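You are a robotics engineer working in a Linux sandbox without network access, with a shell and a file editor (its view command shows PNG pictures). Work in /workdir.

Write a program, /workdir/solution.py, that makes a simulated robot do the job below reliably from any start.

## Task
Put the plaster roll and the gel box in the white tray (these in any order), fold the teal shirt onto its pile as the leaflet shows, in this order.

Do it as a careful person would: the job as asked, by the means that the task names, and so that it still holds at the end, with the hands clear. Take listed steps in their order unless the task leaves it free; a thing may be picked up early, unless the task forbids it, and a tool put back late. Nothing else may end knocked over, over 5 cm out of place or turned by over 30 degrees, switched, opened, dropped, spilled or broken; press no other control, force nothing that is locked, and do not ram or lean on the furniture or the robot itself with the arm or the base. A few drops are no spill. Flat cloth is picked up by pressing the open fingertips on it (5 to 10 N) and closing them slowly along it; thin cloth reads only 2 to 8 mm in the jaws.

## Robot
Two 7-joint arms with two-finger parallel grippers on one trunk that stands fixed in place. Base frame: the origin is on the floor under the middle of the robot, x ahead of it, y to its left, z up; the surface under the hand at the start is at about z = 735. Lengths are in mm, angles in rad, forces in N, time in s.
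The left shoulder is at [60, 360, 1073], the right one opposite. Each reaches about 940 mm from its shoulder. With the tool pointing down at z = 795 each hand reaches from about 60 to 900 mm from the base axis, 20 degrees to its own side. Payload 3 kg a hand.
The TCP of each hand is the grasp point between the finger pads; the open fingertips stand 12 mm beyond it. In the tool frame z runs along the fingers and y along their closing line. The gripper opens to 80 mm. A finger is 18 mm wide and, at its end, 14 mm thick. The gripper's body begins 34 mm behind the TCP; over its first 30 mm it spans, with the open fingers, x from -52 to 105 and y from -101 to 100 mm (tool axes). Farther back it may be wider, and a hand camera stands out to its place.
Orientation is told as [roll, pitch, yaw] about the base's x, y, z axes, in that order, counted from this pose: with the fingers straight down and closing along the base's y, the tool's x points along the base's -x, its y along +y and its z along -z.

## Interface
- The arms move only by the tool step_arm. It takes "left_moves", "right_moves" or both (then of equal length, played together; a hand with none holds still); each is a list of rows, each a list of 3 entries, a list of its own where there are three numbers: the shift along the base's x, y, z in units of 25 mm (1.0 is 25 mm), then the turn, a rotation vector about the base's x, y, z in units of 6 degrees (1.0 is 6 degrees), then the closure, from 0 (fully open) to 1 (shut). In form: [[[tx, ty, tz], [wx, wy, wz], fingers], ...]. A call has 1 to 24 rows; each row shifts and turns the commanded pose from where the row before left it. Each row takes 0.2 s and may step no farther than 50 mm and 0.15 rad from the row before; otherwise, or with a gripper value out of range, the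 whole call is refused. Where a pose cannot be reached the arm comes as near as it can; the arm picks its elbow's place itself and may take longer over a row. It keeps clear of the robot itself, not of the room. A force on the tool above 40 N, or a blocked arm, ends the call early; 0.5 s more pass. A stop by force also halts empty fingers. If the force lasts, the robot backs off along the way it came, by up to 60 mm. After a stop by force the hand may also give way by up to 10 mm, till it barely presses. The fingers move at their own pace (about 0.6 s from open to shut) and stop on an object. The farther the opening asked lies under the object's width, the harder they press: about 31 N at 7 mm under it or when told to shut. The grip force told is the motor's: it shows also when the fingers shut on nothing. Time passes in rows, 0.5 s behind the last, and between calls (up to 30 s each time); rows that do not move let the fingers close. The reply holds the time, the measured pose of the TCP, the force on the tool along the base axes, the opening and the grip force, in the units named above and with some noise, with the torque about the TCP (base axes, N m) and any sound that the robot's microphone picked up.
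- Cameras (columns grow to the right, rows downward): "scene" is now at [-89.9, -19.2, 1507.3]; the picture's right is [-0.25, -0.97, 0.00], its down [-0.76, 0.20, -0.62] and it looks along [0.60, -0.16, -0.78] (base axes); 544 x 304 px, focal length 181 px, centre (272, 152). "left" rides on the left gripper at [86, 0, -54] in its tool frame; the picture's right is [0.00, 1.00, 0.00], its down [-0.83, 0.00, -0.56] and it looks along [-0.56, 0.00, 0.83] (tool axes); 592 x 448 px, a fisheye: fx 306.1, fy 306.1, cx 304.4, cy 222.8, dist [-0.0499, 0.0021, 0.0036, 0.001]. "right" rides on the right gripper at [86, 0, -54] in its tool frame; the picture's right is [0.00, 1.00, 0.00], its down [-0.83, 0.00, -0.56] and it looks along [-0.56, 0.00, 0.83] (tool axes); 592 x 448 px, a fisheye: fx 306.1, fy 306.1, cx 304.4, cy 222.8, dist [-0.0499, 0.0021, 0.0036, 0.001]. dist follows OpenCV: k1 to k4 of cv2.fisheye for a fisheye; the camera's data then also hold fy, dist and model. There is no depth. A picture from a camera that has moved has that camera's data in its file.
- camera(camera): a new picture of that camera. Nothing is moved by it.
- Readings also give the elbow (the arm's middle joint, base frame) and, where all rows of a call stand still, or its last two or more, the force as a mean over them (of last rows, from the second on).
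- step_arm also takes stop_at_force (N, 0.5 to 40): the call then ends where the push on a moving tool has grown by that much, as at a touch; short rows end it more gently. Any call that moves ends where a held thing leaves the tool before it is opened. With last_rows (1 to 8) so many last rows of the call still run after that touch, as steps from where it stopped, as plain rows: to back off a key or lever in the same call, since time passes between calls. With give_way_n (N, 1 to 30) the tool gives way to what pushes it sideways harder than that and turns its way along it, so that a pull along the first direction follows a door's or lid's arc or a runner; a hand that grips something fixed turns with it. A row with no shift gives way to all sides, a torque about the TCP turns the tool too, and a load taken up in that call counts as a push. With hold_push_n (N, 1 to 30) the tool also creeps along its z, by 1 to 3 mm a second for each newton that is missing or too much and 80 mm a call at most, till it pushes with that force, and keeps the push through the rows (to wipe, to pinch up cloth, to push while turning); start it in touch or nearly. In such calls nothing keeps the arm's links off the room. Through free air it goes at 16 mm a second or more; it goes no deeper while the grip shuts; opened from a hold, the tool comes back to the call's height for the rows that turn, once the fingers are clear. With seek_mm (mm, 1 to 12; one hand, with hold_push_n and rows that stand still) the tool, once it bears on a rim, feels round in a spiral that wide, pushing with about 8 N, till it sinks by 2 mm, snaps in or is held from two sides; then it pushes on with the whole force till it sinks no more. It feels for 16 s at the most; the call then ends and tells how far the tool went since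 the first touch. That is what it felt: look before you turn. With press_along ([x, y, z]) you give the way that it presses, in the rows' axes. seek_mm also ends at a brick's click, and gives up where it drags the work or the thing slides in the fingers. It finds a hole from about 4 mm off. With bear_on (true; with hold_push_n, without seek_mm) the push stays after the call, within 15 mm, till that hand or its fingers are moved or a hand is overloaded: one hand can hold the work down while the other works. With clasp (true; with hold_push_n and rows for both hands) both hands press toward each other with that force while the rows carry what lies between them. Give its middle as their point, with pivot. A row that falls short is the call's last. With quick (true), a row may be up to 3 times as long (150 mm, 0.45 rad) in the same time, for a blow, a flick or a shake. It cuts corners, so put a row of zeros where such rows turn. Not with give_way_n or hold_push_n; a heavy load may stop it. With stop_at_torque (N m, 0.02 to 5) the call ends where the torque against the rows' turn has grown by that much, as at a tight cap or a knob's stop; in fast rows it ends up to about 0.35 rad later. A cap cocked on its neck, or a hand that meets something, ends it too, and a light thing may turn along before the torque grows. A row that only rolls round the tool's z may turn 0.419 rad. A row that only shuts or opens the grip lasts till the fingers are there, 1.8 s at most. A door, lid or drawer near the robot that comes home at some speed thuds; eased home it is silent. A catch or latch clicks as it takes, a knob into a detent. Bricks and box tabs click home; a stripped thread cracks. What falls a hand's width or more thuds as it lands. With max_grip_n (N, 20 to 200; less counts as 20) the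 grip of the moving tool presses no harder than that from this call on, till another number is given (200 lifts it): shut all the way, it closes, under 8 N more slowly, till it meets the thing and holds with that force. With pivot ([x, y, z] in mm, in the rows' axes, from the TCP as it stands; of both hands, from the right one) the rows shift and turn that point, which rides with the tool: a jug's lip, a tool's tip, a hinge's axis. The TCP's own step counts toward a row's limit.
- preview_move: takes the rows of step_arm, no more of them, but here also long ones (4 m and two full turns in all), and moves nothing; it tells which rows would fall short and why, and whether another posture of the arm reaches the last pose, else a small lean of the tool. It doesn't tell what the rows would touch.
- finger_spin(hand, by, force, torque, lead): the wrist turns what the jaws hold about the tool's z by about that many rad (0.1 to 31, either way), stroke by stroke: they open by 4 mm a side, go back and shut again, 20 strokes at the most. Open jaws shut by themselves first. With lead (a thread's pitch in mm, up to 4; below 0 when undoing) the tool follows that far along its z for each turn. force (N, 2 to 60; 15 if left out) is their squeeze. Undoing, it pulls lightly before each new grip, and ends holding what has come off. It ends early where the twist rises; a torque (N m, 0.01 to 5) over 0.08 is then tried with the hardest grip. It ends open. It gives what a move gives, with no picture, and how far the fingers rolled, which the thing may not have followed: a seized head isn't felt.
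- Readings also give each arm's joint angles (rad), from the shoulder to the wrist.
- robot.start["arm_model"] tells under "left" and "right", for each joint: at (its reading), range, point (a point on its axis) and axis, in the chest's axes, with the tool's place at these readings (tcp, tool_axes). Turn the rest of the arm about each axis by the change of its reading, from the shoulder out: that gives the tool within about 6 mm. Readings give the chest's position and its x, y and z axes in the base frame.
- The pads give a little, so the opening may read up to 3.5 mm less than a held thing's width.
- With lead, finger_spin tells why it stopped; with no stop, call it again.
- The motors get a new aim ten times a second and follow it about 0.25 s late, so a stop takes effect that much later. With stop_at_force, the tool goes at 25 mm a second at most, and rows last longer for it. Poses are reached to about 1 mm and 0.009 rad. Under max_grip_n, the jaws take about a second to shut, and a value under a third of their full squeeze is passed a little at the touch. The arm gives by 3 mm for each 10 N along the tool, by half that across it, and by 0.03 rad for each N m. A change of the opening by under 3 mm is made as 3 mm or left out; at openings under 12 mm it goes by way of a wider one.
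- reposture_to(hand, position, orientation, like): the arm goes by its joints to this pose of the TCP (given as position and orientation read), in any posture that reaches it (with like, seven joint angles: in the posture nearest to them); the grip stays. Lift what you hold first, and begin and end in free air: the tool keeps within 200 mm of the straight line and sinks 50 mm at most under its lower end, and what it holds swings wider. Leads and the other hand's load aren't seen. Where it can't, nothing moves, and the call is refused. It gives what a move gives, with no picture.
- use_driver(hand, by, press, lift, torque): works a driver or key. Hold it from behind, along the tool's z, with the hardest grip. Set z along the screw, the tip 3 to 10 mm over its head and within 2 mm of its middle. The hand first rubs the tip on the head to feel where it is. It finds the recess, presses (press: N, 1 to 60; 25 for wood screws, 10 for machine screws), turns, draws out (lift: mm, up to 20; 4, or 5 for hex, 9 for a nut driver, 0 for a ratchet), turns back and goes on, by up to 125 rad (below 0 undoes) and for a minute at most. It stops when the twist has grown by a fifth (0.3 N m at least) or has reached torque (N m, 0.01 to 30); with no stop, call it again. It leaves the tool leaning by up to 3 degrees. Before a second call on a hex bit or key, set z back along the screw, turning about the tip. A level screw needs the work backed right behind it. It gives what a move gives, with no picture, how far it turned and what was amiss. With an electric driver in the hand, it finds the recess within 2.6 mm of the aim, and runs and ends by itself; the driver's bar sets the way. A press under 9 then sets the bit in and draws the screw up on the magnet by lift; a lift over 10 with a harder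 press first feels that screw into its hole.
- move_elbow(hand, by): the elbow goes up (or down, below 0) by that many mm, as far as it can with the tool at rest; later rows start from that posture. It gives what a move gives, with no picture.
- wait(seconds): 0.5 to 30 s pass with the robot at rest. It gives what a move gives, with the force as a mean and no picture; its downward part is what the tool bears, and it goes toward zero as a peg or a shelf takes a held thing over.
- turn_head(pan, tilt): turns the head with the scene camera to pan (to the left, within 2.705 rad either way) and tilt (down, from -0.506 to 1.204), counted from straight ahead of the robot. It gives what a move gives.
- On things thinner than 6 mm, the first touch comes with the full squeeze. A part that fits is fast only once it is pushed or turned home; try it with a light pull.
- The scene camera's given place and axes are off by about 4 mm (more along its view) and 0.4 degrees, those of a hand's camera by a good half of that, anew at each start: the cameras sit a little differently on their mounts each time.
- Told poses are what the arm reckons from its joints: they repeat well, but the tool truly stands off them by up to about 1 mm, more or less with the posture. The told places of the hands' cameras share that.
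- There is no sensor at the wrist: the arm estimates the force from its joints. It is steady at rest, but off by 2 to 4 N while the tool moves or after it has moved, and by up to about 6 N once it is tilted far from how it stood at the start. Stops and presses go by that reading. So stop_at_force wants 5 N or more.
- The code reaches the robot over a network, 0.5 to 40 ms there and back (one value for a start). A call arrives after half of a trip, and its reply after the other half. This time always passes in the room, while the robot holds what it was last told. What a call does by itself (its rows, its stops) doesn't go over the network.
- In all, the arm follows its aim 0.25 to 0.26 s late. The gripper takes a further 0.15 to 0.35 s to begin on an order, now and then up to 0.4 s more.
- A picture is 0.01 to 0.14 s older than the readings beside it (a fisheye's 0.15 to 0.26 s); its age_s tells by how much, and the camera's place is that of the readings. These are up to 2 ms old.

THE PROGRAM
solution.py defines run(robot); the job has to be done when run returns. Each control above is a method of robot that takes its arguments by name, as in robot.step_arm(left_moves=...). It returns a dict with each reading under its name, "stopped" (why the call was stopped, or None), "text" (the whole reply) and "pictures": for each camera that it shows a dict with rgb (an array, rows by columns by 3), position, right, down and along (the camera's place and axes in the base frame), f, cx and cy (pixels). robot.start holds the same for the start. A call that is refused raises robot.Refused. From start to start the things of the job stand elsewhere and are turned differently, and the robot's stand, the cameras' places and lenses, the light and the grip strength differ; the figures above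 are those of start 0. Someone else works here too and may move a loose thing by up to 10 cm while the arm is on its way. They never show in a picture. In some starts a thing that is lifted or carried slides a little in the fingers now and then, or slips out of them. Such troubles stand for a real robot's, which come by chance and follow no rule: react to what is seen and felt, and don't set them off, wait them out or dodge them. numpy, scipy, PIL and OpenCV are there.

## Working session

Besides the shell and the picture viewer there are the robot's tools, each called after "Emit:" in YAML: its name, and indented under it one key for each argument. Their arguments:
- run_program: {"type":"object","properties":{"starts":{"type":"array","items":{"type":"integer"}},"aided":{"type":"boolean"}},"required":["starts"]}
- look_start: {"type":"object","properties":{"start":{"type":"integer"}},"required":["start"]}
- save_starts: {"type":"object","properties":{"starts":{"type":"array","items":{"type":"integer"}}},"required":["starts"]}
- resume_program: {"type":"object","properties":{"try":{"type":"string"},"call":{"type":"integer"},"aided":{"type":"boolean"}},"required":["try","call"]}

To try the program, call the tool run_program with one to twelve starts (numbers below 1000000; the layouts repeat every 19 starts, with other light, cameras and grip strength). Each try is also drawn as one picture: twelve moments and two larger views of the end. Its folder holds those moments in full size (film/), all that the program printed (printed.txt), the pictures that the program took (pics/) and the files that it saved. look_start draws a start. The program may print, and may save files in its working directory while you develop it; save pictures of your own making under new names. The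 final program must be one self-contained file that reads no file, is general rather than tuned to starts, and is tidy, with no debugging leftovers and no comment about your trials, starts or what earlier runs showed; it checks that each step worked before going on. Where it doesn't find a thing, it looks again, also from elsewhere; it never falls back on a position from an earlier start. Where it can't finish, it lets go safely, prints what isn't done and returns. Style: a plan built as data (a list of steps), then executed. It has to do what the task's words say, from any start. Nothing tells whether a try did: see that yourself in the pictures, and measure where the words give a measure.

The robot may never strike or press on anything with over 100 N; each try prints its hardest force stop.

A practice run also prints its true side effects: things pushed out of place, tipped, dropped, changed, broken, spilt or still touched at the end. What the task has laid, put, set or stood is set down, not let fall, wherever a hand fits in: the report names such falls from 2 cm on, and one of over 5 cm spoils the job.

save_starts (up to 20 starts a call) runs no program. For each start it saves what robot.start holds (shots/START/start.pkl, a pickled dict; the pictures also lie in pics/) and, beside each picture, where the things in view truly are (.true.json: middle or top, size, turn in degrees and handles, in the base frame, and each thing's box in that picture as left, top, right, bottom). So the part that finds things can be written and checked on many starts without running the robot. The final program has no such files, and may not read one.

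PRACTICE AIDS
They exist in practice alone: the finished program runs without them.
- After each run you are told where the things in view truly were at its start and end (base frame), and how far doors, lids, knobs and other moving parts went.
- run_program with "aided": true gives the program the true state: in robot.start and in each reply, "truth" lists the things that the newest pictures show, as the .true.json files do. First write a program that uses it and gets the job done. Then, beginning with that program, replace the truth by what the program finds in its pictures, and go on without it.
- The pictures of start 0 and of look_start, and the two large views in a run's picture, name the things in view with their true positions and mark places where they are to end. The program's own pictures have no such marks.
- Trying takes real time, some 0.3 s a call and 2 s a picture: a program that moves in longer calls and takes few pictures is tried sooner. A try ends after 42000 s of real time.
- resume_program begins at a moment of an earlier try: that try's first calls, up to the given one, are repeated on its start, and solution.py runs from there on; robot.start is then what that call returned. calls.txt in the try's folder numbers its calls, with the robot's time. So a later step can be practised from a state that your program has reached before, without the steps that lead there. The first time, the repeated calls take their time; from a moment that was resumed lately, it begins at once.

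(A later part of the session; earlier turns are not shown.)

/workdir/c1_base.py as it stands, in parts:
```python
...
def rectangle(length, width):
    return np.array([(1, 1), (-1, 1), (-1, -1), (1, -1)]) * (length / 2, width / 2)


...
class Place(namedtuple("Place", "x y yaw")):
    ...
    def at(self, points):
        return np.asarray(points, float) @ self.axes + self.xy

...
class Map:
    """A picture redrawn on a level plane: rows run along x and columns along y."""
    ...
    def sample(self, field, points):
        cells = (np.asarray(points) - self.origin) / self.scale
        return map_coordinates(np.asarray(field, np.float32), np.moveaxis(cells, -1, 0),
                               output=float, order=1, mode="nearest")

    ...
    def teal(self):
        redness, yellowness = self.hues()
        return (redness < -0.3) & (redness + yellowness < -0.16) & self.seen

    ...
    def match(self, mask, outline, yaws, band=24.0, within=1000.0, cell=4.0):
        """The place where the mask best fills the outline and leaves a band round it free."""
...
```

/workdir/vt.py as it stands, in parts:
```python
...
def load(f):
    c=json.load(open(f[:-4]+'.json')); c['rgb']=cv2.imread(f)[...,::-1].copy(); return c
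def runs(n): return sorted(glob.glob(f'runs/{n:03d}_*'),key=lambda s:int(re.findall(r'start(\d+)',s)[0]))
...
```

View /workdir/v/a.png

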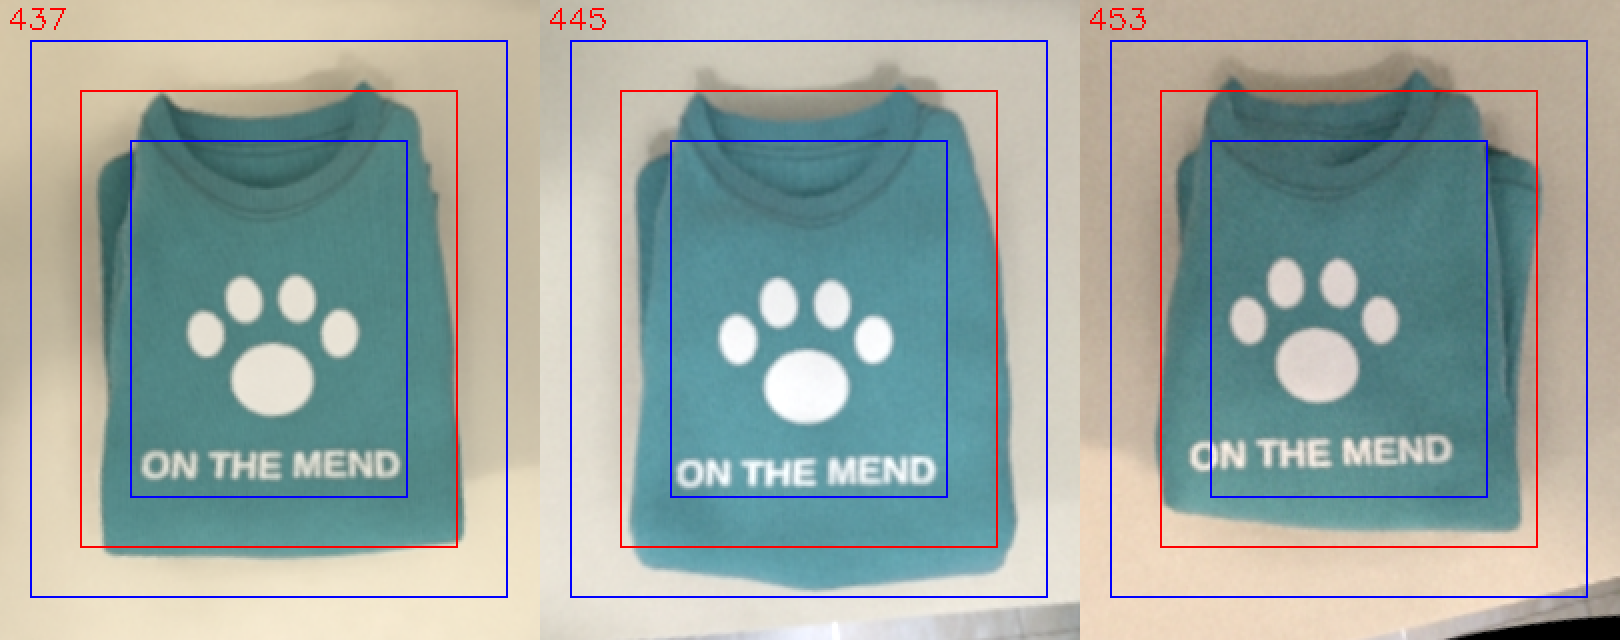

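View /workdir/v/b.png

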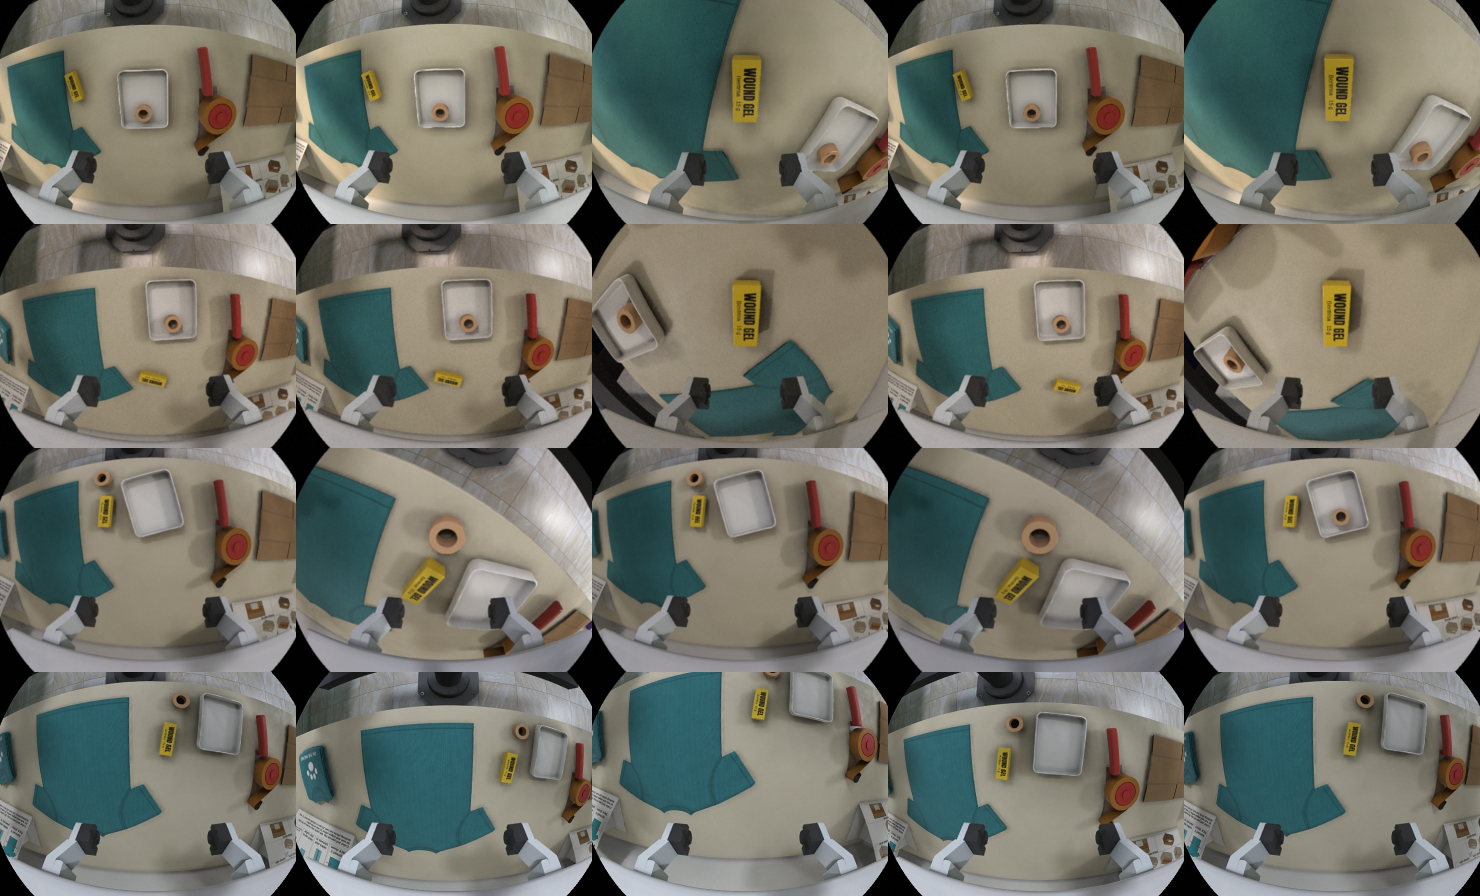

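```bash
cd /workdir
cat st.py; cat vt.py | head -40; S=453,454,447 python3 st.py 47
```

```text
# st.py RUN S=starts : side-folded, packet, laid, final
from vt import *
import os
exec(open('top2.py').read().split('\n')[3])
cols=[]; S=os.environ.get('S')
def crop(v,Q,h):
    g=np.dstack(np.meshgrid(np.arange(-h,h*1.),np.arange(-125,125.),indexing='ij')); P=Q.at(g)
    im=np.dstack([v.sample(v.rgb[...,c],P) for c in range(3)]); im=np.clip(255*(im/np.percentile(im,97)*1.0)**.7,0,255).astype(np.uint8).copy()
    return im[::-1,::-1,::-1].copy()
for d in runs(int(sys.argv[1])):
    k=re.findall(r'start(\d+)',d)[0]
    if S and k not in S.split(','): continue
    R=[load(f) for f in sorted(glob.glob(d+'/pics/*_right.png'))[1:]]; Q=Place(*PILES[int(k)%19])
    p=[p for p in R if p['position'][2]>1130][-1]; v=Map(p,745,np.array(p['position'][:2]),400); g=v.match(v.teal(),rectangle(430,180),[0],within=150)[1]; a=crop(v,g,240)
    p=R[-6]; v=Map(p,747,np.array(p['position'][:2]),300); g=v.match(v.teal(),rectangle(215,180),[0],within=150)[1]; b=crop(v,g,130)
    im=np.vstack([a,b,*(crop(Map(R[i],790,Q.xy,300),Q,135) for i in(-3,-1))]); cv2.putText(im,k,(3,14),0,.5,(0,0,255),1); cols.append(im)
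sc=float(os.environ.get('SC',.8)); cv2.imwrite('v/a.png',cv2.resize(np.hstack(cols[:6]),None,fx=sc,fy=sc,interpolation=cv2.INTER_AREA))
import json,cv2,numpy as np,glob,re,sys
G={}; exec(''.join(open(f).read() for f in sorted(glob.glob('c[0-9]_*.py'))),G); globals().update(G)
def load(f):
    c=json.load(open(f[:-4]+'.json')); c['rgb']=cv2.imread(f)[...,::-1].copy(); return c
def runs(n): return sorted(glob.glob(f'runs/{n:03d}_*'),key=lambda s:int(re.findall(r'start(\d+)',s)[0]))
def sheet(ims,cols,name='v/a.png',sc=1):
    ims=[np.clip(i if i.ndim==3 else np.dstack([i]*3),0,255).astype(np.uint8)[::-1,::-1,::-1] for i in ims]
    while len(ims)%cols: ims.append(ims[0]*0)
    cv2.imwrite(name,cv2.resize(np.vstack([np.hstack(ims[i:i+cols]) for i in range(0,len(ims),cols)]),None,fx=sc,fy=sc,interpolation=cv2.INTER_AREA))
```

View /workdir/v/a.png

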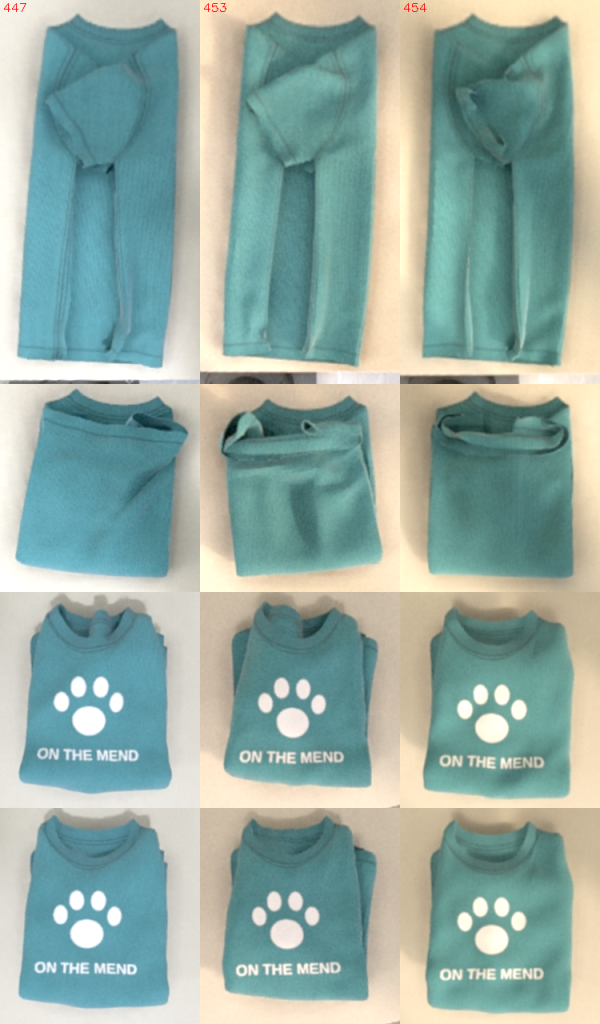

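```bash
cd /workdir; cat > hem.py <<'E'
# hem.py RUN... : first picture of the packet after the hem fold, in the shirt's frame
from vt import *
import os
ims=[]
for n in sys.argv[1:]:
  for d in runs(int(n)):
    k=re.findall(r'start(\d+)',d)[0]
    R=[load(f) for f in sorted(glob.glob(d+'/pics/*_right.png'))[1:]]
    i=max(j for j,p in enumerate(R) if p['position'][2]>1130)
    p=next(p for p in R[i+1:] if p['position'][2]>1040)
    v=Map(p,750,np.array(p['position'][:2]),300); g=v.match(v.teal(),rectangle(215,180),[0],within=150)[1]
    P=g.at(np.dstack(np.meshgrid(np.arange(-125,135.),np.arange(-125,125.),indexing='ij')))
    im=np.dstack([v.sample(v.rgb[...,c],P) for c in range(3)]); t=v.sample(v.teal(),P)>.5
    im=np.clip(150*(im/im[t].mean())**1.3,0,255).astype(np.uint8)[::-1,::-1,::-1].copy(); cv2.putText(im,k,(3,250),0,.5,(0,0,255),1); ims.append(im)
while len(ims)%6: ims.append(ims[0]*0)
cv2.imwrite('v/a.png',np.vstack([np.hstack(ims[i:i+6]) for i in range(0,len(ims),6)]))
E
python3 hem.py 46 47; cp v/a.png v/b.png; SC=1 C=6 python3 top2.py 46
```

```text
start  left right collar fold (edge minus pile edge, outward +)  | width length | max corner | widths at u=-90,0,60
420 -7 6 -5 15 | 188 239 | w 189 174 171 c -7 -9 -5 | paw (array([ 11, -16]), -4, 803)
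421 -10 6 11 4 | 185 243 | w 185 180 176 c -8 -9 -5 | paw (array([24, -9]), 0, 804)
423 2 -7 1 -3 | 184 227 | w 181 177 171 c 6 2 0 | paw (array([17,  8]), -3, 791)
424 -7 0 0 1 | 182 230 | w 182 169 164 c -3 -5 -3 | paw (array([17, -3]), -1, 794)
425 6 -3 -3 14 | 191 240 | w 187 176 169 c 5 -3 0 | paw (array([10,  4]), -2, 804)
427 -6 -4 0 15 | 179 244 | w 178 168 169 c 0 0 2 | paw (array([14,  2]), -2, 803)
429 1 -7 6 7 | 183 242 | w 182 171 168 c 5 3 1 | paw (array([25,  9]), -1, 803)
430 4 -11 -2 3 | 182 230 | w 183 173 165 c 8 4 4 | paw (array([14, 15]), -2, 794)
432 5 -2 5 11 | 191 244 | w 190 180 170 c 3 3 -2 | paw (array([20,  2]), 0, 804)
433 -8 0 -8 13 | 181 234 | w 181 173 170 c -4 -6 -3 | paw (array([ 5, -7]), -3, 801)
435 0 -2 -13 18 | 187 234 | w 186 177 168 c 2 -1 2 | paw (array([ 0, 12]), -1, 798)
436 4 -1 12 3 | 192 244 | w 192 175 171 c 2 1 -3 | paw (array([35, -5]), -3, 800)
```

View /workdir/v/b.png

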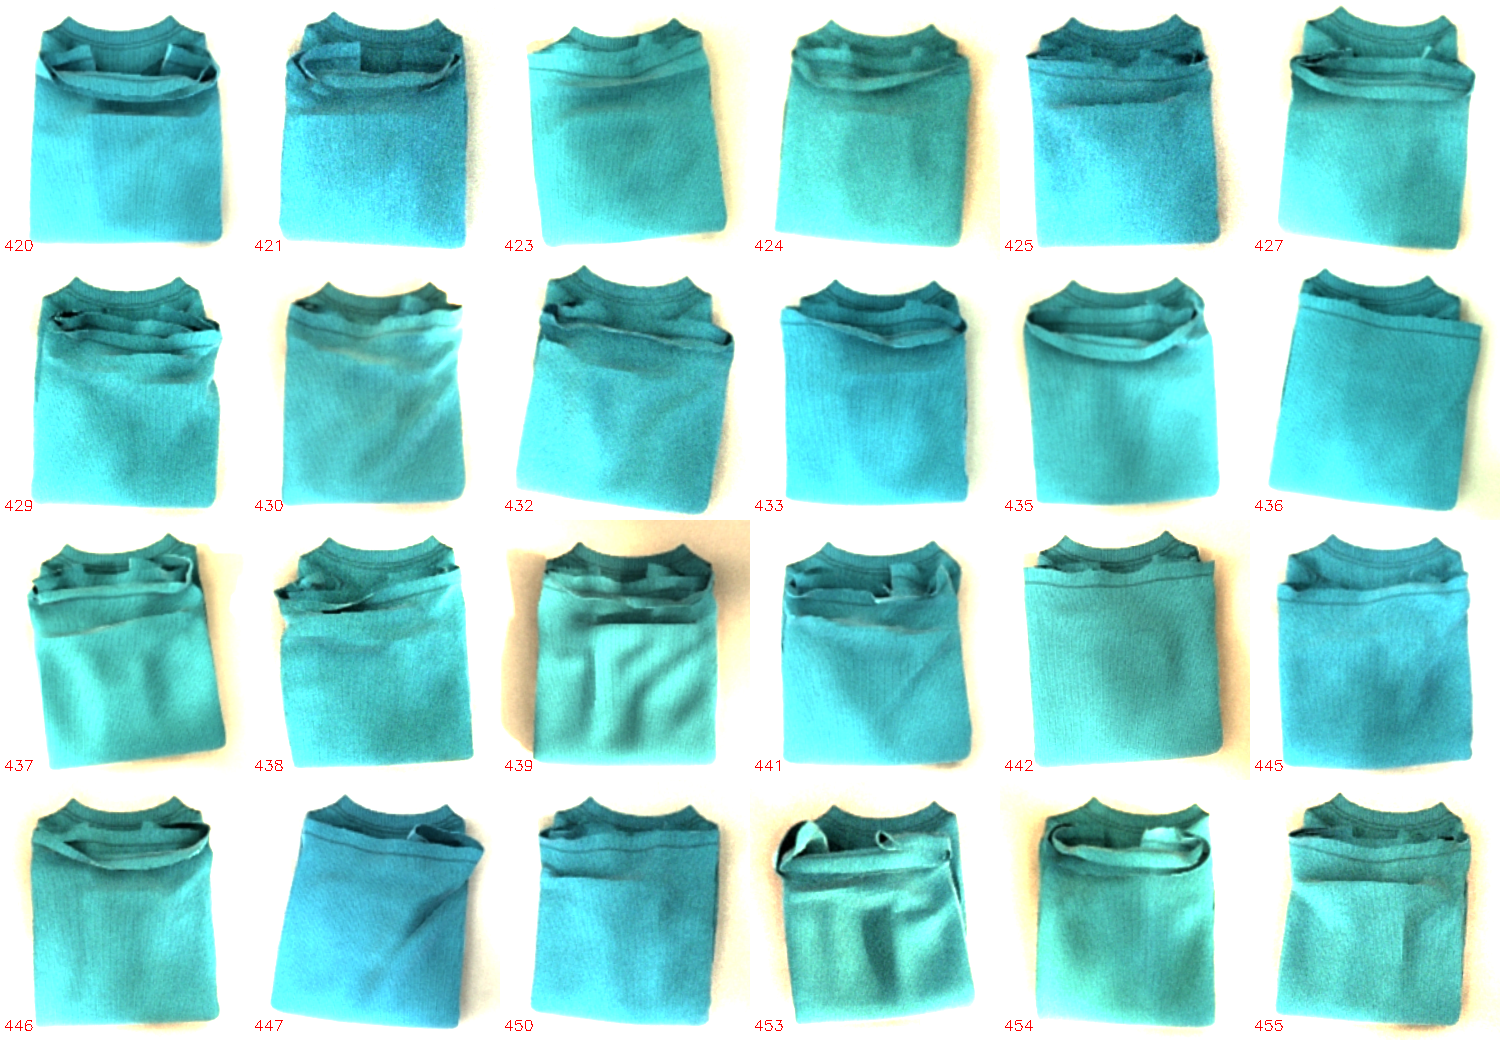

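View /workdir/v/a.png

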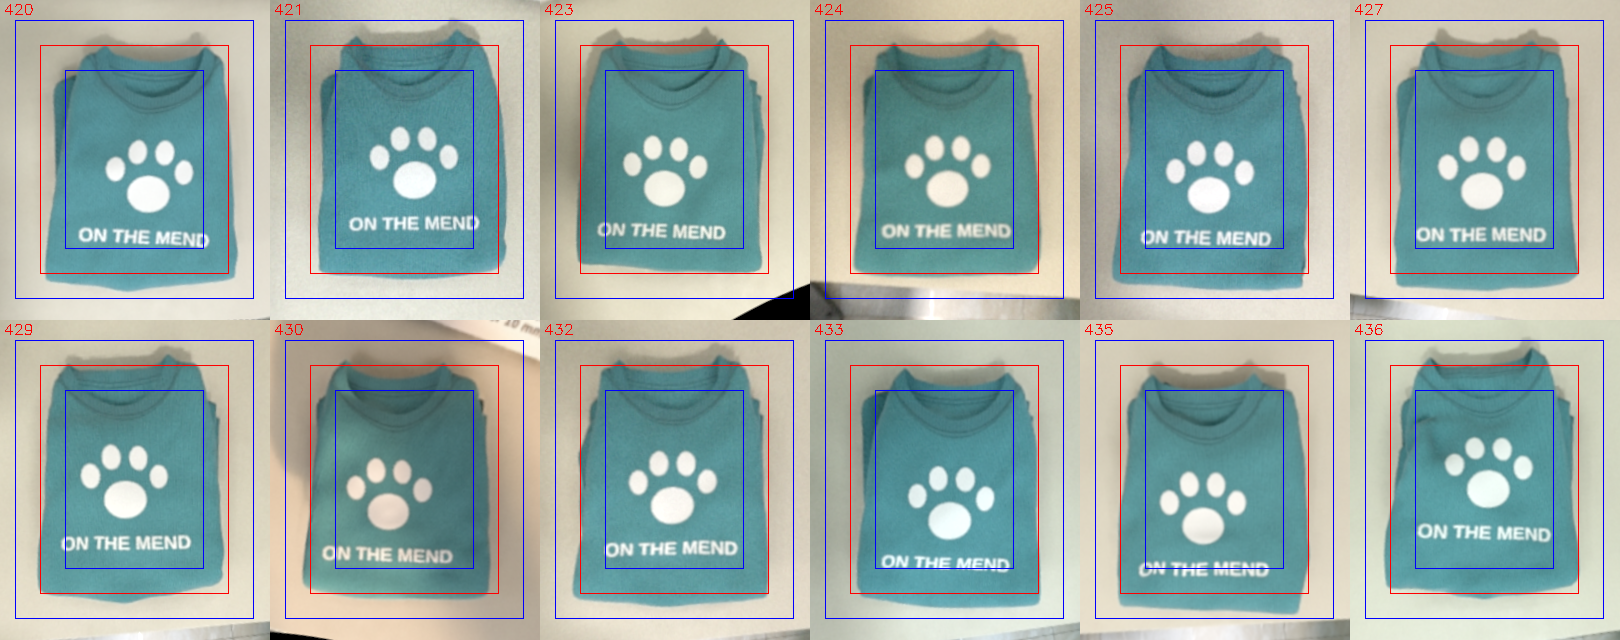

